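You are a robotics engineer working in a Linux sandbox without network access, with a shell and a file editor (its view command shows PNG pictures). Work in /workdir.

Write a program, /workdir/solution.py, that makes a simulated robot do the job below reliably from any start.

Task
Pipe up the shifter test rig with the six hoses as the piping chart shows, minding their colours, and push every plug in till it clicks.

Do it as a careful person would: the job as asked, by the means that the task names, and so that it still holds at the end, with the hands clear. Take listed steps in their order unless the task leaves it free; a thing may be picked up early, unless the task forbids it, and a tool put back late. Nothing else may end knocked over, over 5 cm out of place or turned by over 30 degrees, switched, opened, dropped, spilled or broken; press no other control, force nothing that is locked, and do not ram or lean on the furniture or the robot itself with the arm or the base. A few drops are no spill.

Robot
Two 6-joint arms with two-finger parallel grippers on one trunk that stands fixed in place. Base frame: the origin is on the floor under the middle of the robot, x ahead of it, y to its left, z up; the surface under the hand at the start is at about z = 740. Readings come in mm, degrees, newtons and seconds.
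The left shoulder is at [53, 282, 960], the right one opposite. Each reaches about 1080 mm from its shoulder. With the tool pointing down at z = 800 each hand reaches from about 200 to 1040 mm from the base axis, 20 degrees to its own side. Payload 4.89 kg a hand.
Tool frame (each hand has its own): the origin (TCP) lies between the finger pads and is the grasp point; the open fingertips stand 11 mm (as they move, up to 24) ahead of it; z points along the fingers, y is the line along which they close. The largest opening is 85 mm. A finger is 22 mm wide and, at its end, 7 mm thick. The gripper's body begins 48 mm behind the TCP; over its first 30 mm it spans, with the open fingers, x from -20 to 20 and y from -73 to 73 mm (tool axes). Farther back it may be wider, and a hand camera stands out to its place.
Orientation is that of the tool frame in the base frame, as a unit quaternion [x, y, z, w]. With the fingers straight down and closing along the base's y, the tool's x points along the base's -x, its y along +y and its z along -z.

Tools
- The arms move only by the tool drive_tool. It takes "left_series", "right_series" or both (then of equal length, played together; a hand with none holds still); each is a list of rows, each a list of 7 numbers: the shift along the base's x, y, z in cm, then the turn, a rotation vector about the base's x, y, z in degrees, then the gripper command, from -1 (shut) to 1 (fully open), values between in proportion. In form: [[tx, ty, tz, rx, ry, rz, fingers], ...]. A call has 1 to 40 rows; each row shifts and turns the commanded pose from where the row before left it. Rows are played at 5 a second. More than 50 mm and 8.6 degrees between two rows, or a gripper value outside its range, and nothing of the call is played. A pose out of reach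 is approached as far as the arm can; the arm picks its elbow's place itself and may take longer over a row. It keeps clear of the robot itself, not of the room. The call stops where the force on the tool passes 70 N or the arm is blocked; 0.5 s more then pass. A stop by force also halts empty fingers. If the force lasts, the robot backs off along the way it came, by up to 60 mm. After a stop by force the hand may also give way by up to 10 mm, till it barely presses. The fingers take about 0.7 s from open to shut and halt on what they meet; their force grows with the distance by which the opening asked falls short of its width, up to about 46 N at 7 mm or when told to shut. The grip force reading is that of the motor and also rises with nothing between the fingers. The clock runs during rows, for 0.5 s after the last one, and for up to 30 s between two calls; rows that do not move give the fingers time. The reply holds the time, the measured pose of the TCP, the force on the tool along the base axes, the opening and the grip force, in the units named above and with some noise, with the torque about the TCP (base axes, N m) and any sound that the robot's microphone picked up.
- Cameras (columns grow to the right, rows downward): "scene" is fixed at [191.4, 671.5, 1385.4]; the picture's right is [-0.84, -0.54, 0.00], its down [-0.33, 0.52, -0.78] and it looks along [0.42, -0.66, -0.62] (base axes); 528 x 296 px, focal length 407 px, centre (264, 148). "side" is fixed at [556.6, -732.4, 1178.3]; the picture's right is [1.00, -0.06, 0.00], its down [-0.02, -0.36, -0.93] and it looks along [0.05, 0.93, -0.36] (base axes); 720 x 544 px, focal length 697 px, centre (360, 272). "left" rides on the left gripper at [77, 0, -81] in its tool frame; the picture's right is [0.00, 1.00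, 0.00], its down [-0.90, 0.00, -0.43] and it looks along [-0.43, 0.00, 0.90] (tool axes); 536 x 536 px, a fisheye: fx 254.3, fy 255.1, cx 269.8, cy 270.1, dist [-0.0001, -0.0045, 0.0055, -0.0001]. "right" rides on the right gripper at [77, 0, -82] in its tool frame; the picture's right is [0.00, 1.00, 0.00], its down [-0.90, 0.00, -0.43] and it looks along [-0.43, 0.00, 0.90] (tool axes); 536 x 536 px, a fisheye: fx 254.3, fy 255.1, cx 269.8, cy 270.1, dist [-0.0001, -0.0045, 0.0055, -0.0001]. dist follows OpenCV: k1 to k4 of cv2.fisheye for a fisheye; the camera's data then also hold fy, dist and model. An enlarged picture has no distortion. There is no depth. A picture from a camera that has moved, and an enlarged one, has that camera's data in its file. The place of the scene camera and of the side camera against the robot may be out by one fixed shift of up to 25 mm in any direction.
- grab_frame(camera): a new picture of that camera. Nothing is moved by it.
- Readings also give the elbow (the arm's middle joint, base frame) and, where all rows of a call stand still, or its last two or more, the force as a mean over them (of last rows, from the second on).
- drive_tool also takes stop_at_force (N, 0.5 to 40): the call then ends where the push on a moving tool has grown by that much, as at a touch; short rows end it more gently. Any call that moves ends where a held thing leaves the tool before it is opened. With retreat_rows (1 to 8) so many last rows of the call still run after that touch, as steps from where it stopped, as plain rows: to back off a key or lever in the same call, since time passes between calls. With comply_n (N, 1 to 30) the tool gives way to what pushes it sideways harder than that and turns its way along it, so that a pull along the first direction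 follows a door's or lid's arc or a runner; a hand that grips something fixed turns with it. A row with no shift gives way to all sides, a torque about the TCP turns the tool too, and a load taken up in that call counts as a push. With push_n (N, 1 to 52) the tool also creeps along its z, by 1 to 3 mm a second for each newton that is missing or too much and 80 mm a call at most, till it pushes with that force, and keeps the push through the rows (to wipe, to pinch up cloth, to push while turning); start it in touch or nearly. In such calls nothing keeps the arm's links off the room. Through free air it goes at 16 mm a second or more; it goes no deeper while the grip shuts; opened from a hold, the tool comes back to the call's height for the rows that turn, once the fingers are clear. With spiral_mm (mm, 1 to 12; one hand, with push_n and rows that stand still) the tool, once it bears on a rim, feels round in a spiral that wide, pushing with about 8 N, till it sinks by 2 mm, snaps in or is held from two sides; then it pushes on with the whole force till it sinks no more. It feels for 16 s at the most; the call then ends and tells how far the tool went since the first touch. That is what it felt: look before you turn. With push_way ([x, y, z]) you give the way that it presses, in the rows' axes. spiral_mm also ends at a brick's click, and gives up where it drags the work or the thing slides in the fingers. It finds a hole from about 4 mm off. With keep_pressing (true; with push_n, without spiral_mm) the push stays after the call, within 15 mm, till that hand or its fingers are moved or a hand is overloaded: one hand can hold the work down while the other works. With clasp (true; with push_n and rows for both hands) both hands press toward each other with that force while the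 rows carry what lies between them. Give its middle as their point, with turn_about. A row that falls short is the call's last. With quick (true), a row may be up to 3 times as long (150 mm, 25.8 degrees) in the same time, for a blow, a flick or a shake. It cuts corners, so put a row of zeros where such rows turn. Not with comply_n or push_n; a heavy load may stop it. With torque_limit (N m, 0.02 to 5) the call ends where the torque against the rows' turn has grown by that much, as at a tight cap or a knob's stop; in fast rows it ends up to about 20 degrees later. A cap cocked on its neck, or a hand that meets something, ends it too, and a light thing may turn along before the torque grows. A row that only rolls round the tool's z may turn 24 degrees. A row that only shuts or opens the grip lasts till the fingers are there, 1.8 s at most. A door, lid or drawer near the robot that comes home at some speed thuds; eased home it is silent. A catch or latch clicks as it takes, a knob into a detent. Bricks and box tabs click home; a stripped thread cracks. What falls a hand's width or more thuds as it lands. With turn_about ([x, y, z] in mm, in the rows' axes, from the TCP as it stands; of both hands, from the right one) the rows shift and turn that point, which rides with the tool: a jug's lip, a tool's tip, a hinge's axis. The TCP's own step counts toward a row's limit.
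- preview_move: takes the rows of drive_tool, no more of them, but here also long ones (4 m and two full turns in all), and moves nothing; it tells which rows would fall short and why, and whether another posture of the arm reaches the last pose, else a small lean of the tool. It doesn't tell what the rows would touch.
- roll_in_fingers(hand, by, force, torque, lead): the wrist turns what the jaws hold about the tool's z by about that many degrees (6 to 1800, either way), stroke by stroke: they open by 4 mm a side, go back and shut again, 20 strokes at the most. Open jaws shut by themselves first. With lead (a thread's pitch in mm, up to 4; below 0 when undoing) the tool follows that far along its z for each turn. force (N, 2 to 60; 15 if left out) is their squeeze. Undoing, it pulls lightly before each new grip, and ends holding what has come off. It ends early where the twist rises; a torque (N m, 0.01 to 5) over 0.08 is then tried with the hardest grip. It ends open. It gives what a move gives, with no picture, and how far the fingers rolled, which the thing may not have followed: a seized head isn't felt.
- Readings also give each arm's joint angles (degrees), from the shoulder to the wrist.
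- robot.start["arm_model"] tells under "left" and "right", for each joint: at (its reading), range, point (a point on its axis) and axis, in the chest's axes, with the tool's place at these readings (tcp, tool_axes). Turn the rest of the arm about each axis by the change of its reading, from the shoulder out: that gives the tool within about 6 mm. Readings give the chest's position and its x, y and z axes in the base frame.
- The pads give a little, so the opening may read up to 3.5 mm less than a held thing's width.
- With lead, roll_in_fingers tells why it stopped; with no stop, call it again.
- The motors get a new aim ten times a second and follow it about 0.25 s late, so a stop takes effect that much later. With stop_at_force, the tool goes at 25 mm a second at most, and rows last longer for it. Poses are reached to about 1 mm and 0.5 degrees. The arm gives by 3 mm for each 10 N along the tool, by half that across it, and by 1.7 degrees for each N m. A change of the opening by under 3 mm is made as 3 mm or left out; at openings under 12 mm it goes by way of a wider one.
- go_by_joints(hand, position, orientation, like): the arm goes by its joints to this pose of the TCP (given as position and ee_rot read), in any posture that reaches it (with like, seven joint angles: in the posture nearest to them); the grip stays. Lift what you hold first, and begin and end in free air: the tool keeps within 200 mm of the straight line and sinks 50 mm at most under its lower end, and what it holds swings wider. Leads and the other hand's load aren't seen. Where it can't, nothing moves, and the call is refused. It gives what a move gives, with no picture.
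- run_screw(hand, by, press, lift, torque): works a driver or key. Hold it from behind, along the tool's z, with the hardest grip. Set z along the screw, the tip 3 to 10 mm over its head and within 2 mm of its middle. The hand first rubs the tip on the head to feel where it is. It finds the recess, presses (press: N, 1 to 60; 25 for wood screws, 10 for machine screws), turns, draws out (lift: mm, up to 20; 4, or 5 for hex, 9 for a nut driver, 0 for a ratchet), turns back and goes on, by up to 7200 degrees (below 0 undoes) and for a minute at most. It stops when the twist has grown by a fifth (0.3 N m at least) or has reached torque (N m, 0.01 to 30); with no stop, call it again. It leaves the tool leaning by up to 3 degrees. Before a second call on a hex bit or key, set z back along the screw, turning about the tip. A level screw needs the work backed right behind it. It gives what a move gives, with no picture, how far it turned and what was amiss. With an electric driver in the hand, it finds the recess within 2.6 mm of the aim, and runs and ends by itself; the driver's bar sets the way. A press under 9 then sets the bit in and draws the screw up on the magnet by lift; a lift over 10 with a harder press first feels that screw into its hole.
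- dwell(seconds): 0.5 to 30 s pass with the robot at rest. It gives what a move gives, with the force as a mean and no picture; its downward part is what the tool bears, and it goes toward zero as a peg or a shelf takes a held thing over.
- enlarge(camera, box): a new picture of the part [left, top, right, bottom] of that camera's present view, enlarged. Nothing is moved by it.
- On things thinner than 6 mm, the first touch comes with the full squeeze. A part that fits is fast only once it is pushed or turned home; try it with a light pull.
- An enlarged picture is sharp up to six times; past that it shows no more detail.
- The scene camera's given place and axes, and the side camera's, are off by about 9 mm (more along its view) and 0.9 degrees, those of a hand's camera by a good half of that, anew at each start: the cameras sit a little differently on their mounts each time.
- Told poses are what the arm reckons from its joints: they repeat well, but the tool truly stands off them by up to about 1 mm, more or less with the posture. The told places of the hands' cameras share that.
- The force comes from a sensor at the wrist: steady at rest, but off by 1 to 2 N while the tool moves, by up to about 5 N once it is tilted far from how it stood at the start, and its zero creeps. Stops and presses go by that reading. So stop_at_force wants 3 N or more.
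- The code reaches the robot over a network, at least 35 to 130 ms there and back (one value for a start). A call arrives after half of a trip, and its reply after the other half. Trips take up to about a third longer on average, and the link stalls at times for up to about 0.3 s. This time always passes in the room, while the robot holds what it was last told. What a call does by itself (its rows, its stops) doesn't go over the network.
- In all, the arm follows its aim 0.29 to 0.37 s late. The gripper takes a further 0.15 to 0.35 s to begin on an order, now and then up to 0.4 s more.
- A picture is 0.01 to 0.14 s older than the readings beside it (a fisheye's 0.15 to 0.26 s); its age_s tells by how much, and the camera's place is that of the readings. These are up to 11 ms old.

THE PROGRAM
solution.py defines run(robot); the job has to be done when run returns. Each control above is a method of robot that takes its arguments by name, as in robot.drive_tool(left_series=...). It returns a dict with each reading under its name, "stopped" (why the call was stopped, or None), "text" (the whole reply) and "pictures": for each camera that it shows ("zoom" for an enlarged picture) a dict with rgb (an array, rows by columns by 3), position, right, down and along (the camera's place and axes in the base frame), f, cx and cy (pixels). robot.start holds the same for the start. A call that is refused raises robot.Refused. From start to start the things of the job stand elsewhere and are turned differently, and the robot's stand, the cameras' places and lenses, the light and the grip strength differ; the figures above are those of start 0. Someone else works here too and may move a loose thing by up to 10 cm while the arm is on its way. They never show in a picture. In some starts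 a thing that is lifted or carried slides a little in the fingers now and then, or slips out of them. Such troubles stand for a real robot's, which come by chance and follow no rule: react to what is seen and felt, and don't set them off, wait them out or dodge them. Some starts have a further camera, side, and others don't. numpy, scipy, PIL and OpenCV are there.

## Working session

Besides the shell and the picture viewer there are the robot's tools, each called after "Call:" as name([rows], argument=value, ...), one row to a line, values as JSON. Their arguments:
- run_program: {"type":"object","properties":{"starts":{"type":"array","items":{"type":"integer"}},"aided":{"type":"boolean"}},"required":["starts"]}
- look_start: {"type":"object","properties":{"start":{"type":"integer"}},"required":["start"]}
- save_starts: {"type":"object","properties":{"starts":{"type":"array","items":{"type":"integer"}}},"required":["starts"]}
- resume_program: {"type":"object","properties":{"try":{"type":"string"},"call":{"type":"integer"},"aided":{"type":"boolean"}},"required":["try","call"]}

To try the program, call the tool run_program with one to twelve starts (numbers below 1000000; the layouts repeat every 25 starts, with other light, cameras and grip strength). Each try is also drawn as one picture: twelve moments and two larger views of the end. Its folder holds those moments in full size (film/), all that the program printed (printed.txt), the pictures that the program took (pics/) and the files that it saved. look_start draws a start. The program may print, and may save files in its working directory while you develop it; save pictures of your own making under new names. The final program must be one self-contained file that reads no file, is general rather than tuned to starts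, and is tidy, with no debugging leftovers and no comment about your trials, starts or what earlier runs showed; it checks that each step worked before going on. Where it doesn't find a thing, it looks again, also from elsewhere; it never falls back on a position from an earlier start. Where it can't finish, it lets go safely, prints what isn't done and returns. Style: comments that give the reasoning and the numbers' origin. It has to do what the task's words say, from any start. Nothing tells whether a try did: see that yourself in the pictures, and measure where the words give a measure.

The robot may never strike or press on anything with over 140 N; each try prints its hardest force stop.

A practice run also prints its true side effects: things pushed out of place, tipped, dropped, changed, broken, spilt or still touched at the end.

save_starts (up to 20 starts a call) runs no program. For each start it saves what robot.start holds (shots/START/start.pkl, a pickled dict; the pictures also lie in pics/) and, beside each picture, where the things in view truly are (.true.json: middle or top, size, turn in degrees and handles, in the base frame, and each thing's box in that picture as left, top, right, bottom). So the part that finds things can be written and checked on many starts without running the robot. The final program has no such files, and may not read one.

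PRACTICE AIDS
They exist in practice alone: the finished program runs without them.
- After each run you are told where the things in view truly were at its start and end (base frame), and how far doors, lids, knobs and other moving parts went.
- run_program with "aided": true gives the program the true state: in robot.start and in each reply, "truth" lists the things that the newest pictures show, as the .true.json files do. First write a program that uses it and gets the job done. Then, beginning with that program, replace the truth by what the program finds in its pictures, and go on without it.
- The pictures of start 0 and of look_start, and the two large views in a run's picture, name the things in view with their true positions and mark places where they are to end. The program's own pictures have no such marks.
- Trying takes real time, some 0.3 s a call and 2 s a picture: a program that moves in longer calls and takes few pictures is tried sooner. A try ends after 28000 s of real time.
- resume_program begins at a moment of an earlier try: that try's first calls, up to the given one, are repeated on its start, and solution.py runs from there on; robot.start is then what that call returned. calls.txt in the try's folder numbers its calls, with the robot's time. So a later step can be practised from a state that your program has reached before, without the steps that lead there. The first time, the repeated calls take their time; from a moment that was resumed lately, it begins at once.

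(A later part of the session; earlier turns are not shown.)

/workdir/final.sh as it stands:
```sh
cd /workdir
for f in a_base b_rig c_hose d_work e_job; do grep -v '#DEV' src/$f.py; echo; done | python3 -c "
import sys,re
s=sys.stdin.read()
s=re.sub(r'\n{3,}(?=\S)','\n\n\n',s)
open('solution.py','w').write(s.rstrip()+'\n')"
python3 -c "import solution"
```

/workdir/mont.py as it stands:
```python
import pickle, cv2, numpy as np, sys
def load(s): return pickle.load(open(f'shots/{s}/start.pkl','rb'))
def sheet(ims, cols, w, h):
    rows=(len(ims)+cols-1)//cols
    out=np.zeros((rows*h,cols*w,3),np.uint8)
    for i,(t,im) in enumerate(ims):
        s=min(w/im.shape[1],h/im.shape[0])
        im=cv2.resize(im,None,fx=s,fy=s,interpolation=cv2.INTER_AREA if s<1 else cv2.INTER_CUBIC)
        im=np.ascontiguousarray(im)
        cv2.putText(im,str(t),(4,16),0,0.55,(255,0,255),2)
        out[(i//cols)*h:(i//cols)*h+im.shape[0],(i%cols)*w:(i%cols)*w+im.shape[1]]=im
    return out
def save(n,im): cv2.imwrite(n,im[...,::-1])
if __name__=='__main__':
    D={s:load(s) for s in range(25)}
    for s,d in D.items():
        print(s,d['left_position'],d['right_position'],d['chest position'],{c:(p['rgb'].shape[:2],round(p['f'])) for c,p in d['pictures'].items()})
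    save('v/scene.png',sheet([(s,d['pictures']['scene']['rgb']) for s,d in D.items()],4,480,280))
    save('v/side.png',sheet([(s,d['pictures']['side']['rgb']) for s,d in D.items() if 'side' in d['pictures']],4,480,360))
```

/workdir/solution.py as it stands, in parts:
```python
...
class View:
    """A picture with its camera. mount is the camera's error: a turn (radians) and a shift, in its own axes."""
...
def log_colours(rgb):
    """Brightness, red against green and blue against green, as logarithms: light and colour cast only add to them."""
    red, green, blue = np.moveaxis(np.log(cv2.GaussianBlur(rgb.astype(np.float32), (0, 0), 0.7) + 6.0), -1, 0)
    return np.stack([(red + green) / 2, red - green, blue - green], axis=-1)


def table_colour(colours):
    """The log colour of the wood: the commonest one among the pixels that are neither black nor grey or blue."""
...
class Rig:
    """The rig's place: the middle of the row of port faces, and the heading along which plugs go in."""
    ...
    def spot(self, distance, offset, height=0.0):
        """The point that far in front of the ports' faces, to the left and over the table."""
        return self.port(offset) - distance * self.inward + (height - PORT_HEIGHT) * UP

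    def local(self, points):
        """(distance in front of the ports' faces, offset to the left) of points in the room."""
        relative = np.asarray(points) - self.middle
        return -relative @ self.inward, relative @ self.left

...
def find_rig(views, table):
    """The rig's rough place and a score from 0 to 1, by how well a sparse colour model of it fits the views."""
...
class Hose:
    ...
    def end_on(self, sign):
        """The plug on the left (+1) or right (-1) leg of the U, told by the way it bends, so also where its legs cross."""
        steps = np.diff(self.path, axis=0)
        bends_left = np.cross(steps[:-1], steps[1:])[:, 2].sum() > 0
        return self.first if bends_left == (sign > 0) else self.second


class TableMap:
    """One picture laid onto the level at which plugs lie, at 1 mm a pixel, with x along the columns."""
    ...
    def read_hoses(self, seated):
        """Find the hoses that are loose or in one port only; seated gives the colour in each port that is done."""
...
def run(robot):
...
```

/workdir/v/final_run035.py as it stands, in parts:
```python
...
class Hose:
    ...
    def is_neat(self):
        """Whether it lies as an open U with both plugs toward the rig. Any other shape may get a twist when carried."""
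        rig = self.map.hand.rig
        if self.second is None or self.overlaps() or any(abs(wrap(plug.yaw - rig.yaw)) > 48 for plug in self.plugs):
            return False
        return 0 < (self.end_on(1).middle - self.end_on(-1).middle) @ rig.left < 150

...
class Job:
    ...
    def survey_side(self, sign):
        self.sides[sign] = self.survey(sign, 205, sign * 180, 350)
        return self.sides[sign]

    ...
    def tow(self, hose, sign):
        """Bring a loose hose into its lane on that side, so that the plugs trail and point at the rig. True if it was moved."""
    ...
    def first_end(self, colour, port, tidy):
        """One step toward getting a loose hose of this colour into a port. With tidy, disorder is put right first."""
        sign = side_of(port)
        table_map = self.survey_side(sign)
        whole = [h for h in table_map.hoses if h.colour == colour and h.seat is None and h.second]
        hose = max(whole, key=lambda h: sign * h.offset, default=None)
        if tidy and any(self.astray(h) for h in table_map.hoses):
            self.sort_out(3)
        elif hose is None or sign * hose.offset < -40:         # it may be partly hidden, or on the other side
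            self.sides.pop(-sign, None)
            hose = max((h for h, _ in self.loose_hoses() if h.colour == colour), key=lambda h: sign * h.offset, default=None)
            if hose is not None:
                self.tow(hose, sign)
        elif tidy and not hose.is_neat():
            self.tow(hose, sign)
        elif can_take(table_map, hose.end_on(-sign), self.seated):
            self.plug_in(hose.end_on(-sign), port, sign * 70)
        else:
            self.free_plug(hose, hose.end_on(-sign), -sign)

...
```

View /workdir/v/a.png

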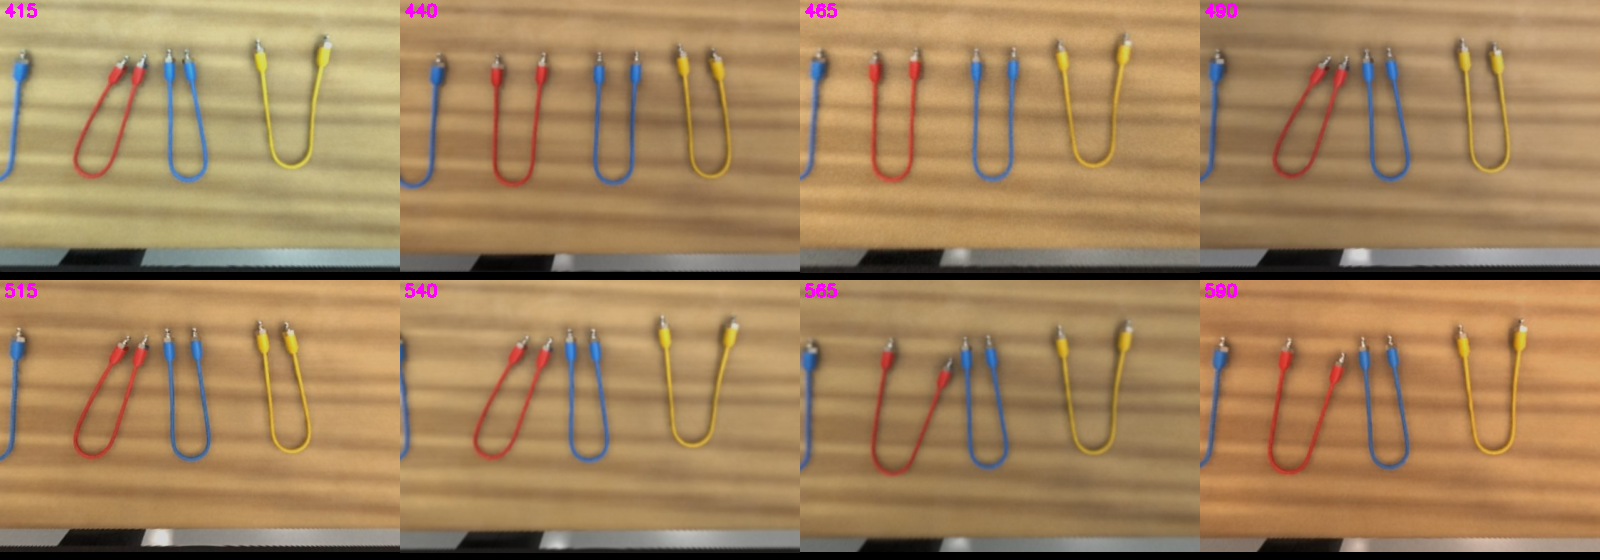

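View /workdir/v/b.png

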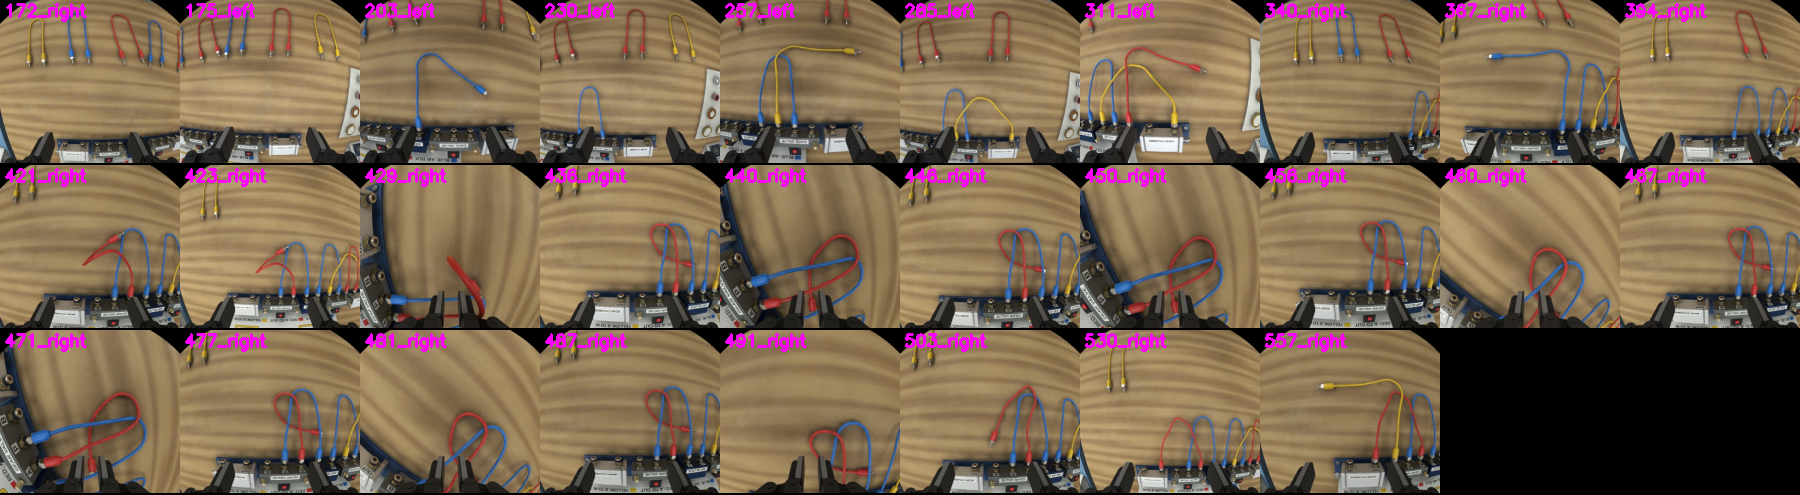

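```bash
cd /workdir; cat > t35.py <<'P'
from mont import *
from solution import *
import types,glob,json,os
from multiprocessing import Pool
def P(f):
    p=json.load(open(f[:-4]+'.json')); p['rgb']=cv2.imread(f)[...,::-1].copy(); return p
num=lambda f:int(os.path.basename(f).split('_')[0])
def one(run):
    rig,_=find_rig([View(P(f'{run}/pics/000_{s}.png')) for s in ('left','right')],740.)
    rig=Rig([round((rig.middle[0]-736)/50)*50+736,round((rig.middle[1]+3)/50)*50-3,784],0)
    first=P(f'{run}/pics/000_right.png')['rgb']
    h=types.SimpleNamespace(side='right',sign=-1,table=740.,rig=rig)
    h.gain=np.float32(200/np.exp(table_colour(log_colours(first))[0])); h.wood=table_colour(log_colours(first*h.gain))
    seated={21:'blue',106:'blue',-21:'blue',-106:'blue',66:'yellow',256:'yellow',146:'red',196:'red'}
    F=sorted(glob.glob(run+'/pics/*_right.png'),key=num); after=None
    for f in F[::-1]:
        p=P(f); v=View(dict(p,rgb=p['rgb']*h.gain)); d,o=rig.local(v.position); H=v.position[2]-740
        if H<330 or d<188: continue
        c=[rig.spot(max(d+a*H,-25),o+b*H) for a in (-.66,.8) for b in (-.85,.85)]
        m=TableMap(v,h,np.min(c,0).round(),np.max(c,0).round())
        red=[x for x in m.read_hoses(seated) if x.colour=='red' and x.second and x.nearest>190]
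        if red and after:
            x=red[0]; a,b=x.end_on(1),x.end_on(-1)
            return round(rig.local(b.middle)[1]),round(rig.local(a.middle)[1]),round(rig.local(x.bend)[1]),round(b.yaw),after-num(f),run[5:]
        after=num(f)
R=[r for r in sorted(glob.glob('runs/0*')) if r[5:8] in ('016','017','019','027','033','034','035') and os.path.exists(r+'/film.png')]
print('outer, inner, bend offset, outer yaw, picture numbers spent')
for r in sorted(filter(None,Pool(2).map(one,R)),reverse=True): print(*r)
P
python3 t35.py
```

```text
outer, inner, bend offset, outer yaw, picture numbers spent
35 52 36 -10 16 035_start415
-69 0 -71 20 136 034_start305
-79 93 -56 -10 52 016_start5
-82 -27 -69 20 68 027_start163
-82 -28 -69 10 70 033_start227
-86 -22 -63 0 70 033_start208
-87 -24 -63 0 69 034_start308
-89 -19 -63 0 51 027_start174
-90 -35 -77 10 66 035_start416
-95 -31 -74 0 55 027_start27
-95 -41 -74 0 70 035_start417
-96 -15 -79 0 51 019_start22
-96 -21 -70 0 50 019_start12
-97 -23 -67 0 55 017_start8
-97 -37 -65 0 52 035_start411
-98 -34 -75 0 54 034_start310
-101 -9 -70 0 53 019_start15
-102 -20 -69 0 55 019_start35
-106 -46 -65 -10 54 016_start18
-108 -54 -65 -10 54 033_start203
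-110 -43 -73 -10 53 027_start139
-110 -54 -84 -10 53 035_start412
-111 -54 -75 -10 53 027_start23
-112 -49 -80 -10 52 027_start114
-113 -27 -78 -10 53 016_start9
-114 -18 -73 -10 55 019_start33
-115 -47 -72 -10 51 027_start129
-115 -48 -85 -10 54 035_start402
-116 -34 -72 -10 52 016_start10
-116 -58 -79 -10 53 035_start403
-117 -55 -83 -10 54 034_start300
-118 -27 -68 0 53 035_start413
-119 -35 -72 -10 53 016_start8
-119 -58 -77 -10 54 016_start7
-119 -59 -78 -10 54 034_start306
-120 -47 -80 -10 55 035_start414
-120 -50 -82 -10 55 035_start404
-122 -55 -87 -10 53 035_start418
-126 -64 -85 -10 50 034_start301
-127 -25 -70 -10 55 019_start32
-129 -47 -68 -10 54 035_start407
-132 -61 -81 -10 52 027_start140
-133 -13 -67 -10 55 019_start19
-137 -87 -77 -20 55 033_start215
-145 -110 -85 -20 53 033_start140
-147 -16 -79 -20 53 019_start30
-154 -40 -82 -30 53 034_start309
-171 -72 -85 -30 53 033_start219
```

```bash
cd /workdir; python3 - <<'P'
def sub(f,a,b,n=1):
    f='src/'+f+'.py'; s=open(f).read(); assert s.count(a)==n,(a,s.count(a)); open(f,'w').write(s.replace(a,b))
sub('e_job','''        elif tidy and not hose.is_neat():
            self.tow(hose, sign)
''','''        elif tidy and not (hose.is_neat() and sign * (rig.local(hose.end_on(sign).middle)[1] - port) > 20):
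            # The outer plug trails. Unless it sets out from well beyond the port, it runs into the hoses that hang there.
            self.tow(hose, sign)
''')
sub('e_job','''        table_map = self.survey_side(sign)
        whole =''','''        table_map, rig = self.survey_side(sign), self.hands[sign].rig
        whole =''')
P
sh final.sh; diff solution.py v/final_run035.py; cp -r src v/src_run037; grep -c DEV solution.py
```

```text
1196,1197c1196,1197
<         middle = np.linalg.norm(hose.path - hose.bend, axis=1).argmin()
<         beside = 10 if distance < LANE_END - 100 and hose.is_neat() and not self.seated else 2
---
>         middle, room = np.linalg.norm(hose.path - hose.bend, axis=1).argmin(), distance < LANE_END - 100
>         beside = 10 if room and hose.is_neat() and not self.seated else 2
1204c1204
<         if np.linalg.norm(centre - hose.bend) > 20:
---
>         if room and np.linalg.norm(centre - hose.bend) > 20:
1206c1206
<             way = [(rig.spot(np.clip(distance + 20, FRONT + 35, LANE_END), lane), 22), (end, 22)]
---
>             way = [(rig.spot(np.clip(distance + 20, FRONT + 35, LANE_END - 80), lane), 22), (end, 22)]
1290c1290
<         table_map, rig = self.survey_side(sign), self.hands[sign].rig
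---
>         table_map = self.survey_side(sign)
1300,1301c1300
<         elif tidy and not (hose.is_neat() and sign * (rig.local(hose.end_on(sign).middle)[1] - port) > 20):
<             # The outer plug trails. Unless it sets out from well beyond the port, it runs into the hoses that hang there.
---
>         elif tidy and not hose.is_neat():
0
```

Call:
run_program(starts=[619,620,621,622,623,624,615,640,605,602,608,613])

```text
start 619: the program ran to its end; ended at 1143 s after 528 calls; force stops 0; side effects: none; picture: runs/037_start619/film.png
truly, at the start (base frame, mm): blue hose middle [612.0, 94.0, 743.0]; blue hose plug middle [674.0, 174.0, 747.0], turned -53.0 degrees; blue hose plug middle [705.0, 132.0, 747.0], turned -53.0 degrees; blue hose middle [557.0, -61.0, 746.0]; blue hose plug middle [640.0, -112.0, 748.0], turned 64.0 degrees; blue hose plug middle [612.0, -135.0, 749.0], turned 27.0 degrees; red hose middle [494.0, 225.0, 743.0]; red hose plug middle [594.0, 214.0, 747.0], turned -111.0 degrees; red hose plug middle [575.0, 166.0, 747.0], turned -111.0 degrees; red hose middle [542.0, -55.0, 750.0]; red hose plug middle [598.0, 29.0, 749.0], turned -45.0 degrees; red hose plug middle [631.0, -9.0, 749.0], turned -50.0 degrees; yellow hose middle [486.0, 319.0, 743.0]; yellow hose plug middle [587.0, 325.0, 747.0], turned -102.0 degrees; yellow hose plug middle [576.0, 274.0, 747.0], turned -102.0 degrees; yellow hose middle [609.0, -214.0, 743.0]
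truly, at the end (base frame, mm): blue hose middle [631.0, 109.0, 766.0]; blue hose plug middle [725.0, 153.0, 784.0], turned -91.0 degrees; blue hose plug middle [725.0, 68.0, 785.0], turned -90.0 degrees; blue hose middle [631.0, -15.0, 772.0]; blue hose plug middle [725.0, -59.0, 785.0], turned 90.0 degrees; blue hose plug middle [725.0, 26.0, 785.0], turned 90.0 degrees; red hose middle [629.0, 218.0, 772.0]; red hose plug middle [725.0, 243.0, 785.0], turned -90.0 degrees; red hose plug middle [725.0, 193.0, 785.0], turned -90.0 degrees; red hose middle [633.0, -81.0, 770.0]; red hose plug middle [725.0, -19.0, 785.0], turned -90.0 degrees; red hose plug middle [725.0, -149.0, 785.0], turned -90.0 degrees; yellow hose middle [641.0, 208.0, 771.0]; yellow hose plug middle [725.0, 303.0, 785.0], turned -90.0 degrees; yellow hose plug middle [725.0, 113.0, 785.0], turned -91.0 degrees; yellow hose middle [632.0, -152.0, 770.0]
All twelve plugs are home.

start 620: the program ran to its end; ended at 1135 s after 554 calls; force stops 0; side effects: none; picture: runs/037_start620/film.png
truly, at the start (base frame, mm): blue hose middle [607.0, -37.0, 743.0]; blue hose plug middle [704.0, -9.0, 747.0], turned -88.0 degrees; blue hose plug middle [705.0, -60.0, 747.0], turned -89.0 degrees; blue hose middle [636.0, -232.0, 743.0]; blue hose plug middle [741.0, -222.0, 747.0], turned -115.0 degrees; blue hose plug middle [719.0, -269.0, 747.0], turned -115.0 degrees; red hose middle [528.0, -23.0, 745.0]; red hose plug middle [626.0, 0.0, 747.0], turned -89.0 degrees; red hose plug middle [625.0, -41.0, 748.0], turned -86.0 degrees; red hose middle [558.0, -188.0, 743.0]; red hose plug middle [649.0, -144.0, 747.0], turned -79.0 degrees; red hose plug middle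 [658.0, -195.0, 747.0], turned -79.0 degrees; yellow hose middle [662.0, 185.0, 743.0]; yellow hose plug middle [762.0, 177.0, 747.0], turned -109.0 degrees; yellow hose plug middle [745.0, 128.0, 747.0], turned -109.0 degrees; yellow hose middle [649.0, -459.0, 743.0]
truly, at the end (base frame, mm): blue hose middle [682.0, -39.0, 765.0]; blue hose plug middle [775.0, 3.0, 785.0], turned -91.0 degrees; blue hose plug middle [775.0, -82.0, 785.0], turned -90.0 degrees; blue hose middle [684.0, -182.0, 765.0]; blue hose plug middle [775.0, -124.0, 785.0], turned -90.0 degrees; blue hose plug middle [775.0, -209.0, 785.0], turned -89.0 degrees; red hose middle [680.0, 63.0, 770.0]; red hose plug middle [775.0, 93.0, 785.0], turned -90.0 degrees; red hose plug middle [775.0, 43.0, 785.0], turned -90.0 degrees; red hose middle [684.0, -231.0, 768.0]; red hose plug middle [775.0, -169.0, 785.0], turned -90.0 degrees; red hose plug middle [775.0, -299.0, 785.0], turned -89.0 degrees; yellow hose middle [692.0, 56.0, 770.0]; yellow hose plug middle [775.0, 153.0, 785.0], turned -90.0 degrees; yellow hose plug middle [775.0, -36.0, 785.0], turned -91.0 degrees; yellow hose middle [682.0, -302.0, 769.0]
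All twelve plugs are home.

start 621: the program ran to its end; ended at 1032 s after 476 calls; force stops 0; side effects: none; picture: runs/037_start621/film.png
truly, at the start (base frame, mm): blue hose middle [660.0, 12.0, 743.0]; blue hose plug middle [758.0, 36.0, 747.0], turned -91.0 degrees; blue hose plug middle [757.0, -16.0, 747.0], turned -91.0 degrees; blue hose middle [649.0, -195.0, 750.0]; blue hose plug middle [742.0, -159.0, 747.0], turned -89.0 degrees; blue hose plug middle [743.0, -211.0, 747.0], turned -88.0 degrees; red hose middle [633.0, 174.0, 743.0]; red hose plug middle [731.0, 200.0, 747.0], turned -90.0 degrees; red hose plug middle [730.0, 148.0, 747.0], turned -90.0 degrees; red hose middle [576.0, -74.0, 743.0]; red hose plug middle [672.0, -106.0, 747.0], turned -123.0 degrees; red hose plug middle [643.0, -149.0, 747.0], turned -123.0 degrees; yellow hose middle [685.0, 299.0, 743.0]; yellow hose plug middle [786.0, 293.0, 747.0], turned -108.0 degrees; yellow hose plug middle [770.0, 244.0, 747.0], turned -108.0 degrees; yellow hose middle [579.0, -235.0, 743.0]
truly, at the end (base frame, mm): blue hose middle [681.0, 11.0, 766.0]; blue hose plug middle [775.0, 53.0, 785.0], turned -90.0 degrees; blue hose plug middle [775.0, -32.0, 785.0], turned -90.0 degrees; blue hose middle [682.0, -119.0, 772.0]; blue hose plug middle [775.0, -74.0, 785.0], turned -90.0 degrees; blue hose plug middle [775.0, -159.0, 785.0], turned -90.0 degrees; red hose middle [680.0, 112.0, 770.0]; red hose plug middle [775.0, 143.0, 785.0], turned -89.0 degrees; red hose plug middle [775.0, 93.0, 785.0], turned -89.0 degrees; red hose middle [683.0, -184.0, 770.0]; red hose plug middle [775.0, -119.0, 785.0], turned -90.0 degrees; red hose plug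 middle [775.0, -249.0, 785.0], turned -91.0 degrees; yellow hose middle [691.0, 106.0, 771.0]; yellow hose plug middle [775.0, 203.0, 785.0], turned -89.0 degrees; yellow hose plug middle [775.0, 13.0, 785.0], turned -91.0 degrees; yellow hose middle [681.0, -251.0, 771.0]
All twelve plugs are home.

start 622: the program ran to its end; ended at 1030 s after 497 calls; force stops 0; side effects: none; picture: runs/037_start622/film.png
truly, at the start (base frame, mm): blue hose middle [566.0, 17.0, 743.0]; blue hose plug middle [650.0, 73.0, 747.0], turned -71.0 degrees; blue hose plug middle [666.0, 24.0, 747.0], turned -71.0 degrees; blue hose middle [612.0, -112.0, 746.0]; blue hose plug middle [712.0, -128.0, 748.0], turned -113.0 degrees; blue hose plug middle [690.0, -178.0, 747.0], turned -117.0 degrees; red hose middle [602.0, 172.0, 743.0]; red hose plug middle [702.0, 180.0, 747.0], turned -100.0 degrees; red hose plug middle [693.0, 129.0, 747.0], turned -100.0 degrees; red hose middle [655.0, -68.0, 743.0]; red hose plug middle [742.0, -19.0, 747.0], turned -76.0 degrees; red hose plug middle [757.0, -69.0, 747.0], turned -77.0 degrees; yellow hose middle [671.0, 225.0, 743.0]; yellow hose plug middle [751.0, 272.0, 747.0], turned -62.0 degrees; yellow hose plug middle [775.0, 226.0, 747.0], turned -62.0 degrees; yellow hose middle [532.0, -261.0, 743.0]
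truly, at the end (base frame, mm): blue hose middle [681.0, 60.0, 767.0]; blue hose plug middle [775.0, 103.0, 785.0], turned -90.0 degrees; blue hose plug middle [775.0, 18.0, 785.0], turned -90.0 degrees; blue hose middle [682.0, -65.0, 765.0]; blue hose plug middle [775.0, -24.0, 785.0], turned -90.0 degrees; blue hose plug middle [775.0, -109.0, 785.0], turned -90.0 degrees; red hose middle [679.0, 162.0, 772.0]; red hose plug middle [775.0, 193.0, 785.0], turned -89.0 degrees; red hose plug middle [775.0, 143.0, 785.0], turned -89.0 degrees; red hose middle [683.0, -134.0, 769.0]; red hose plug middle [775.0, -69.0, 785.0], turned -90.0 degrees; red hose plug middle [775.0, -199.0, 785.0], turned -91.0 degrees; yellow hose middle [692.0, 161.0, 771.0]; yellow hose plug middle [775.0, 253.0, 785.0], turned -90.0 degrees; yellow hose plug middle [775.0, 63.0, 785.0], turned -91.0 degrees; yellow hose middle [682.0, -201.0, 770.0]
All twelve plugs are home.

start 623: the program ran to its end; ended at 966 s after 477 calls; force stops 0; side effects: none; picture: runs/037_start623/film.png
truly, at the start (base frame, mm): blue hose middle [602.0, 136.0, 743.0]; blue hose plug middle [701.0, 155.0, 747.0], turned -94.0 degrees; blue hose plug middle [697.0, 103.0, 747.0], turned -94.0 degrees; blue hose middle [657.0, -146.0, 743.0]; blue hose plug middle [744.0, -88.0, 747.0], turned -69.0 degrees; blue hose plug middle [753.0, -140.0, 747.0], turned -69.0 degrees; red hose middle [650.0, 252.0, 743.0]; red hose plug middle [742.0, 292.0, 747.0], turned -82.0 degrees; red hose plug middle [750.0, 241.0, 747.0], turned -82.0 degrees; red hose middle [581.0, 9.0, 743.0]; red hose plug middle [681.0, 18.0, 747.0], turned -100.0 degrees; red hose plug middle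 [672.0, -34.0, 747.0], turned -100.0 degrees; yellow hose middle [533.0, 326.0, 743.0]; yellow hose plug middle [632.0, 345.0, 747.0], turned -94.0 degrees; yellow hose plug middle [628.0, 293.0, 747.0], turned -94.0 degrees; yellow hose middle [616.0, -249.0, 743.0]
truly, at the end (base frame, mm): blue hose middle [681.0, 110.0, 768.0]; blue hose plug middle [775.0, 153.0, 785.0], turned -90.0 degrees; blue hose plug middle [775.0, 68.0, 785.0], turned -90.0 degrees; blue hose middle [681.0, -13.0, 766.0]; blue hose plug middle [775.0, 26.0, 785.0], turned -90.0 degrees; blue hose plug middle [775.0, -59.0, 784.0], turned -89.0 degrees; red hose middle [679.0, 217.0, 772.0]; red hose plug middle [775.0, 243.0, 785.0], turned -90.0 degrees; red hose plug middle [775.0, 193.0, 785.0], turned -90.0 degrees; red hose middle [683.0, -85.0, 769.0]; red hose plug middle [775.0, -19.0, 785.0], turned -89.0 degrees; red hose plug middle [775.0, -149.0, 785.0], turned -90.0 degrees; yellow hose middle [691.0, 206.0, 772.0]; yellow hose plug middle [775.0, 303.0, 785.0], turned -89.0 degrees; yellow hose plug middle [775.0, 113.0, 785.0], turned -91.0 degrees; yellow hose middle [682.0, -150.0, 770.0]
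All twelve plugs are home.

start 624: the program ran to its end; ended at 1008 s after 484 calls; force stops 0; side effects: none; picture: runs/037_start624/film.png
truly, at the start (base frame, mm): blue hose middle [618.0, 8.0, 743.0]; blue hose plug middle [719.0, 13.0, 747.0], turned -102.0 degrees; blue hose plug middle [708.0, -38.0, 747.0], turned -102.0 degrees; blue hose middle [676.0, -288.0, 746.0]; blue hose plug middle [763.0, -239.0, 747.0], turned -75.0 degrees; blue hose plug middle [776.0, -289.0, 747.0], turned -75.0 degrees; red hose middle [656.0, 158.0, 743.0]; red hose plug middle [746.0, 180.0, 747.0], turned -93.0 degrees; red hose plug middle [744.0, 128.0, 747.0], turned -93.0 degrees; red hose middle [590.0, -118.0, 743.0]; red hose plug middle [688.0, -95.0, 747.0], turned -92.0 degrees; red hose plug middle [686.0, -147.0, 747.0], turned -92.0 degrees; yellow hose middle [500.0, 146.0, 743.0]; yellow hose plug middle [599.0, 165.0, 748.0], turned -95.0 degrees; yellow hose plug middle [595.0, 113.0, 747.0], turned -94.0 degrees; yellow hose middle [569.0, -247.0, 743.0]
truly, at the end (base frame, mm): blue hose middle [681.0, 11.0, 766.0]; blue hose plug middle [775.0, 53.0, 785.0], turned -90.0 degrees; blue hose plug middle [775.0, -32.0, 785.0], turned -90.0 degrees; blue hose middle [681.0, -114.0, 770.0]; blue hose plug middle [775.0, -74.0, 785.0], turned -90.0 degrees; blue hose plug middle [775.0, -159.0, 785.0], turned -90.0 degrees; red hose middle [686.0, 112.0, 774.0]; red hose plug middle [775.0, 143.0, 785.0], turned -90.0 degrees; red hose plug middle [775.0, 93.0, 785.0], turned -90.0 degrees; red hose middle [683.0, -185.0, 770.0]; red hose plug middle [775.0, -119.0, 785.0], turned -89.0 degrees; red hose plug middle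 [775.0, -249.0, 785.0], turned -90.0 degrees; yellow hose middle [691.0, 107.0, 770.0]; yellow hose plug middle [775.0, 203.0, 785.0], turned -90.0 degrees; yellow hose plug middle [775.0, 13.0, 785.0], turned -91.0 degrees; yellow hose middle [682.0, -252.0, 769.0]
All twelve plugs are home.

start 615: the program ran to its end; ended at 1011 s after 491 calls; force stops 0; side effects: none; picture: runs/037_start615/film.png
truly, at the start (base frame, mm): blue hose middle [602.0, 87.0, 743.0]; blue hose plug middle [701.0, 105.0, 747.0], turned -95.0 degrees; blue hose plug middle [696.0, 53.0, 747.0], turned -95.0 degrees; blue hose middle [547.0, -137.0, 743.0]; blue hose plug middle [645.0, -144.0, 747.0], turned -109.0 degrees; blue hose plug middle [635.0, -189.0, 747.0], turned -108.0 degrees; red hose middle [583.0, 238.0, 751.0]; red hose plug middle [680.0, 213.0, 747.0], turned -121.0 degrees; red hose plug middle [653.0, 169.0, 747.0], turned -121.0 degrees; red hose middle [551.0, -94.0, 746.0]; red hose plug middle [637.0, -51.0, 747.0], turned -77.0 degrees; red hose plug middle [648.0, -76.0, 748.0], turned -67.0 degrees; yellow hose middle [506.0, 210.0, 743.0]; yellow hose plug middle [572.0, 285.0, 747.0], turned -56.0 degrees; yellow hose plug middle [601.0, 242.0, 747.0], turned -56.0 degrees; yellow hose middle [506.0, -248.0, 743.0]
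truly, at the end (base frame, mm): blue hose middle [631.0, 60.0, 769.0]; blue hose plug middle [725.0, 103.0, 785.0], turned -90.0 degrees; blue hose plug middle [725.0, 18.0, 785.0], turned -90.0 degrees; blue hose middle [631.0, -64.0, 767.0]; blue hose plug middle [725.0, -24.0, 785.0], turned -90.0 degrees; blue hose plug middle [725.0, -109.0, 785.0], turned -91.0 degrees; red hose middle [630.0, 161.0, 778.0]; red hose plug middle [725.0, 193.0, 785.0], turned -90.0 degrees; red hose plug middle [725.0, 143.0, 785.0], turned -90.0 degrees; red hose middle [633.0, -131.0, 770.0]; red hose plug middle [725.0, -69.0, 785.0], turned -90.0 degrees; red hose plug middle [725.0, -199.0, 785.0], turned -90.0 degrees; yellow hose middle [641.0, 157.0, 774.0]; yellow hose plug middle [725.0, 253.0, 785.0], turned -90.0 degrees; yellow hose plug middle [725.0, 63.0, 785.0], turned -91.0 degrees; yellow hose middle [632.0, -201.0, 771.0]
All twelve plugs are home.

start 640: the program ran to its end; ended at 1053 s after 505 calls; force stops 0; side effects: none; picture: runs/037_start640/film.png
truly, at the start (base frame, mm): blue hose middle [602.0, 87.0, 743.0]; blue hose plug middle [701.0, 105.0, 747.0], turned -95.0 degrees; blue hose plug middle [696.0, 53.0, 747.0], turned -95.0 degrees; blue hose middle [547.0, -137.0, 743.0]; blue hose plug middle [645.0, -144.0, 747.0], turned -109.0 degrees; blue hose plug middle [635.0, -189.0, 747.0], turned -108.0 degrees; red hose middle [583.0, 238.0, 751.0]; red hose plug middle [680.0, 213.0, 747.0], turned -121.0 degrees; red hose plug middle [653.0, 169.0, 747.0], turned -121.0 degrees; red hose middle [551.0, -94.0, 746.0]; red hose plug middle [637.0, -51.0, 747.0], turned -77.0 degrees; red hose plug middle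 [648.0, -76.0, 748.0], turned -67.0 degrees; yellow hose middle [506.0, 210.0, 743.0]; yellow hose plug middle [572.0, 285.0, 747.0], turned -56.0 degrees; yellow hose plug middle [601.0, 242.0, 747.0], turned -56.0 degrees; yellow hose middle [506.0, -248.0, 743.0]
truly, at the end (base frame, mm): blue hose middle [631.0, 62.0, 769.0]; blue hose plug middle [725.0, 103.0, 785.0], turned -90.0 degrees; blue hose plug middle [725.0, 18.0, 785.0], turned -90.0 degrees; blue hose middle [631.0, -65.0, 766.0]; blue hose plug middle [725.0, -24.0, 785.0], turned -90.0 degrees; blue hose plug middle [725.0, -109.0, 785.0], turned -90.0 degrees; red hose middle [630.0, 164.0, 779.0]; red hose plug middle [725.0, 193.0, 785.0], turned -89.0 degrees; red hose plug middle [725.0, 143.0, 785.0], turned -90.0 degrees; red hose middle [634.0, -131.0, 767.0]; red hose plug middle [725.0, -69.0, 785.0], turned -89.0 degrees; red hose plug middle [725.0, -199.0, 785.0], turned -90.0 degrees; yellow hose middle [641.0, 156.0, 773.0]; yellow hose plug middle [725.0, 253.0, 785.0], turned -89.0 degrees; yellow hose plug middle [725.0, 63.0, 785.0], turned -91.0 degrees; yellow hose middle [632.0, -203.0, 768.0]
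All twelve plugs are home.

start 605: the program ran to its end; ended at 1022 s after 489 calls; force stops 0; side effects: none; picture: runs/037_start605/film.png
truly, at the start (base frame, mm): blue hose middle [679.0, -32.0, 743.0]; blue hose plug middle [748.0, 42.0, 747.0], turned -58.0 degrees; blue hose plug middle [775.0, -3.0, 747.0], turned -58.0 degrees; blue hose middle [698.0, -244.0, 743.0]; blue hose plug middle [778.0, -182.0, 747.0], turned -67.0 degrees; blue hose plug middle [798.0, -230.0, 747.0], turned -67.0 degrees; red hose middle [715.0, 176.0, 743.0]; red hose plug middle [815.0, 158.0, 747.0], turned -115.0 degrees; red hose plug middle [792.0, 111.0, 747.0], turned -115.0 degrees; red hose middle [633.0, -82.0, 745.0]; red hose plug middle [709.0, -10.0, 748.0], turned -62.0 degrees; red hose plug middle [738.0, -87.0, 747.0], turned -78.0 degrees; yellow hose middle [542.0, 167.0, 743.0]; yellow hose plug middle [636.0, 203.0, 748.0], turned -84.0 degrees; yellow hose plug middle [641.0, 151.0, 747.0], turned -84.0 degrees; yellow hose middle [723.0, -327.0, 743.0]
truly, at the end (base frame, mm): blue hose middle [731.0, 12.0, 767.0]; blue hose plug middle [825.0, 53.0, 785.0], turned -90.0 degrees; blue hose plug middle [825.0, -32.0, 785.0], turned -90.0 degrees; blue hose middle [732.0, -116.0, 765.0]; blue hose plug middle [825.0, -74.0, 785.0], turned -90.0 degrees; blue hose plug middle [825.0, -159.0, 785.0], turned -90.0 degrees; red hose middle [729.0, 117.0, 772.0]; red hose plug middle [825.0, 143.0, 785.0], turned -89.0 degrees; red hose plug middle [825.0, 93.0, 785.0], turned -90.0 degrees; red hose middle [734.0, -181.0, 766.0]; red hose plug middle [825.0, -119.0, 785.0], turned -90.0 degrees; red hose plug middle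 [825.0, -249.0, 785.0], turned -90.0 degrees; yellow hose middle [741.0, 106.0, 772.0]; yellow hose plug middle [825.0, 203.0, 785.0], turned -90.0 degrees; yellow hose plug middle [825.0, 13.0, 785.0], turned -91.0 degrees; yellow hose middle [732.0, -252.0, 768.0]
All twelve plugs are home.

start 602: the program ran to its end; ended at 1041 s after 506 calls; force stops 0; side effects: none; picture: runs/037_start602/film.png
truly, at the start (base frame, mm): blue hose middle [651.0, 123.0, 743.0]; blue hose plug middle [751.0, 113.0, 747.0], turned -111.0 degrees; blue hose plug middle [732.0, 64.0, 747.0], turned -111.0 degrees; blue hose middle [594.0, -103.0, 743.0]; blue hose plug middle [693.0, -85.0, 747.0], turned -95.0 degrees; blue hose plug middle [689.0, -137.0, 747.0], turned -95.0 degrees; red hose middle [668.0, 263.0, 743.0]; red hose plug middle [765.0, 236.0, 747.0], turned -120.0 degrees; red hose plug middle [738.0, 192.0, 747.0], turned -120.0 degrees; red hose middle [561.0, 51.0, 743.0]; red hose plug middle [661.0, 39.0, 747.0], turned -112.0 degrees; red hose plug middle [642.0, -9.0, 747.0], turned -112.0 degrees; yellow hose middle [677.0, 367.0, 743.0]; yellow hose plug middle [772.0, 401.0, 747.0], turned -85.0 degrees; yellow hose plug middle [776.0, 349.0, 747.0], turned -85.0 degrees; yellow hose middle [709.0, -336.0, 743.0]
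truly, at the end (base frame, mm): blue hose middle [681.0, 112.0, 767.0]; blue hose plug middle [775.0, 153.0, 785.0], turned -90.0 degrees; blue hose plug middle [775.0, 68.0, 785.0], turned -90.0 degrees; blue hose middle [681.0, -14.0, 767.0]; blue hose plug middle [775.0, 26.0, 785.0], turned -90.0 degrees; blue hose plug middle [775.0, -59.0, 785.0], turned -90.0 degrees; red hose middle [679.0, 218.0, 771.0]; red hose plug middle [775.0, 243.0, 785.0], turned -89.0 degrees; red hose plug middle [775.0, 193.0, 785.0], turned -90.0 degrees; red hose middle [683.0, -82.0, 769.0]; red hose plug middle [775.0, -19.0, 785.0], turned -90.0 degrees; red hose plug middle [775.0, -149.0, 785.0], turned -90.0 degrees; yellow hose middle [691.0, 206.0, 771.0]; yellow hose plug middle [775.0, 303.0, 784.0], turned -90.0 degrees; yellow hose plug middle [775.0, 113.0, 785.0], turned -91.0 degrees; yellow hose middle [682.0, -153.0, 769.0]
All twelve plugs are home.

start 608: the program ran to its end; ended at 1166 s after 527 calls; force stops 0; side effects: none; picture: runs/037_start608/film.png
truly, at the start (base frame, mm): blue hose middle [550.0, 101.0, 743.0]; blue hose plug middle [644.0, 65.0, 747.0], turned -126.0 degrees; blue hose plug middle [614.0, 23.0, 747.0], turned -126.0 degrees; blue hose middle [621.0, -158.0, 743.0]; blue hose plug middle [717.0, -129.0, 747.0], turned -89.0 degrees; blue hose plug middle [718.0, -181.0, 747.0], turned -89.0 degrees; red hose middle [616.0, 99.0, 751.0]; red hose plug middle [677.0, 178.0, 747.0], turned -53.0 degrees; red hose plug middle [708.0, 136.0, 747.0], turned -53.0 degrees; red hose middle [514.0, -9.0, 743.0]; red hose plug middle [612.0, -33.0, 747.0], turned -119.0 degrees; red hose plug middle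 [586.0, -79.0, 747.0], turned -119.0 degrees; yellow hose middle [616.0, 245.0, 743.0]; yellow hose plug middle [705.0, 292.0, 747.0], turned -77.0 degrees; yellow hose plug middle [717.0, 241.0, 747.0], turned -77.0 degrees; yellow hose middle [565.0, -290.0, 743.0]
truly, at the end (base frame, mm): blue hose middle [631.0, 63.0, 767.0]; blue hose plug middle [725.0, 103.0, 785.0], turned -90.0 degrees; blue hose plug middle [725.0, 18.0, 785.0], turned -90.0 degrees; blue hose middle [632.0, -65.0, 765.0]; blue hose plug middle [725.0, -24.0, 785.0], turned -90.0 degrees; blue hose plug middle [725.0, -109.0, 785.0], turned -90.0 degrees; red hose middle [630.0, 162.0, 777.0]; red hose plug middle [725.0, 193.0, 785.0], turned -90.0 degrees; red hose plug middle [725.0, 143.0, 785.0], turned -89.0 degrees; red hose middle [634.0, -133.0, 766.0]; red hose plug middle [725.0, -69.0, 785.0], turned -90.0 degrees; red hose plug middle [725.0, -199.0, 785.0], turned -90.0 degrees; yellow hose middle [641.0, 156.0, 771.0]; yellow hose plug middle [725.0, 253.0, 784.0], turned -90.0 degrees; yellow hose plug middle [725.0, 63.0, 785.0], turned -91.0 degrees; yellow hose middle [631.0, -204.0, 771.0]
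All twelve plugs are home.

start 613: the program ran to its end; ended at 972 s after 476 calls; force stops 0; side effects: none; picture: runs/037_start613/film.png
truly, at the start (base frame, mm): blue hose middle [606.0, 79.0, 743.0]; blue hose plug middle [706.0, 66.0, 747.0], turned -113.0 degrees; blue hose plug middle [686.0, 18.0, 747.0], turned -113.0 degrees; blue hose middle [497.0, -139.0, 743.0]; blue hose plug middle [596.0, -121.0, 747.0], turned -94.0 degrees; blue hose plug middle [592.0, -172.0, 747.0], turned -94.0 degrees; red hose middle [600.0, 232.0, 743.0]; red hose plug middle [700.0, 231.0, 747.0], turned -105.0 degrees; red hose plug middle [687.0, 181.0, 747.0], turned -105.0 degrees; red hose middle [590.0, -82.0, 743.0]; red hose plug middle [672.0, -32.0, 747.0], turned -64.0 degrees; red hose plug middle [694.0, -79.0, 747.0], turned -64.0 degrees; yellow hose middle [598.0, 349.0, 743.0]; yellow hose plug middle [699.0, 346.0, 747.0], turned -107.0 degrees; yellow hose plug middle [684.0, 296.0, 747.0], turned -107.0 degrees; yellow hose middle [474.0, -222.0, 743.0]
truly, at the end (base frame, mm): blue hose middle [630.0, 60.0, 767.0]; blue hose plug middle [725.0, 103.0, 784.0], turned -90.0 degrees; blue hose plug middle [725.0, 18.0, 785.0], turned -90.0 degrees; blue hose middle [632.0, -65.0, 765.0]; blue hose plug middle [725.0, -24.0, 785.0], turned -90.0 degrees; blue hose plug middle [725.0, -109.0, 785.0], turned -90.0 degrees; red hose middle [629.0, 169.0, 771.0]; red hose plug middle [725.0, 193.0, 785.0], turned -91.0 degrees; red hose plug middle [725.0, 143.0, 785.0], turned -90.0 degrees; red hose middle [634.0, -127.0, 769.0]; red hose plug middle [725.0, -69.0, 785.0], turned -90.0 degrees; red hose plug middle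 [725.0, -199.0, 785.0], turned -90.0 degrees; yellow hose middle [641.0, 156.0, 771.0]; yellow hose plug middle [725.0, 253.0, 785.0], turned -90.0 degrees; yellow hose plug middle [725.0, 63.0, 785.0], turned -91.0 degrees; yellow hose middle [632.0, -201.0, 771.0]
All twelve plugs are home.
```

```bash
cd /workdir && ls && python3 ends.py 037_ && ls -la v/a.png && cat wide.py && cat ends.py
```

```text
camstat.py
core.py
ends.py
final.sh
geo.py
lg.sh
mk.sh
mont.py
pics
pr.sh
runs
sh.py
shots
showlog.py
solution.py
src
start0
stats.py
t1.py
t10.py
t11.py
t12.py
t13.py
t14.py
t15.py
t16.py
t17.py
t18.py
t19.py
t2.py
t20.py
t21.py
t22.py
t23.py
t24.py
t25.py
t26.py
t27.py
t28.py
t3.py
t30.py
t31.py
t32.py
t33.py
t34.py
t35.py
t4.py
t5.py
t6.py
t7.py
t8.py
t9.py
v
wide.py
xlib.py
-rw-r--r-- 1 agent agent 4198438 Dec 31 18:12 v/a.png
from mont import *
import glob,os
run=glob.glob('runs/'+sys.argv[1])[0]; lo,hi=int(sys.argv[2]),int(sys.argv[3]); kind=sys.argv[4]; cols=int(sys.argv[5]); w=int(sys.argv[6])
n=lambda f:int(os.path.basename(f).split('_')[0])
F=[f for f in sorted(glob.glob(run+'/pics/*.png'),key=n) if lo<=n(f)<=hi and (kind=='all' or (kind=='zoom')==('zoom' in f))]
print(len(F),[n(f) for f in F])
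crop=lambda f,im: im if 'zoom' in f else im[20:400,60:480]
save('v/b.png',sheet([(os.path.basename(f)[:-4],crop(f,cv2.imread(f)[...,::-1])) for f in F],cols,w,int(w*.92)))
# the program's last look at each of the twelve ports, right to left, one row a try
from mont import *
import glob,os,json
ims=[]
for run in sorted(glob.glob('runs/'+sys.argv[1]+'*')):
    if not os.path.exists(run+'/film.png'): continue
    F=sorted(glob.glob(run+'/pics/*zoom.png'),key=lambda f:int(os.path.basename(f).split('_')[0]))[-12:]
    for k,f in enumerate(F):
        im=cv2.imread(f)[...,::-1]; h,w=im.shape[:2]
        ims.append((run.split('start')[1] if k==0 else '',im[int(.12*h):int(.95*h),int(.17*w):int(.83*w)]))
save('v/a.png',sheet(ims,12,128,160))
```

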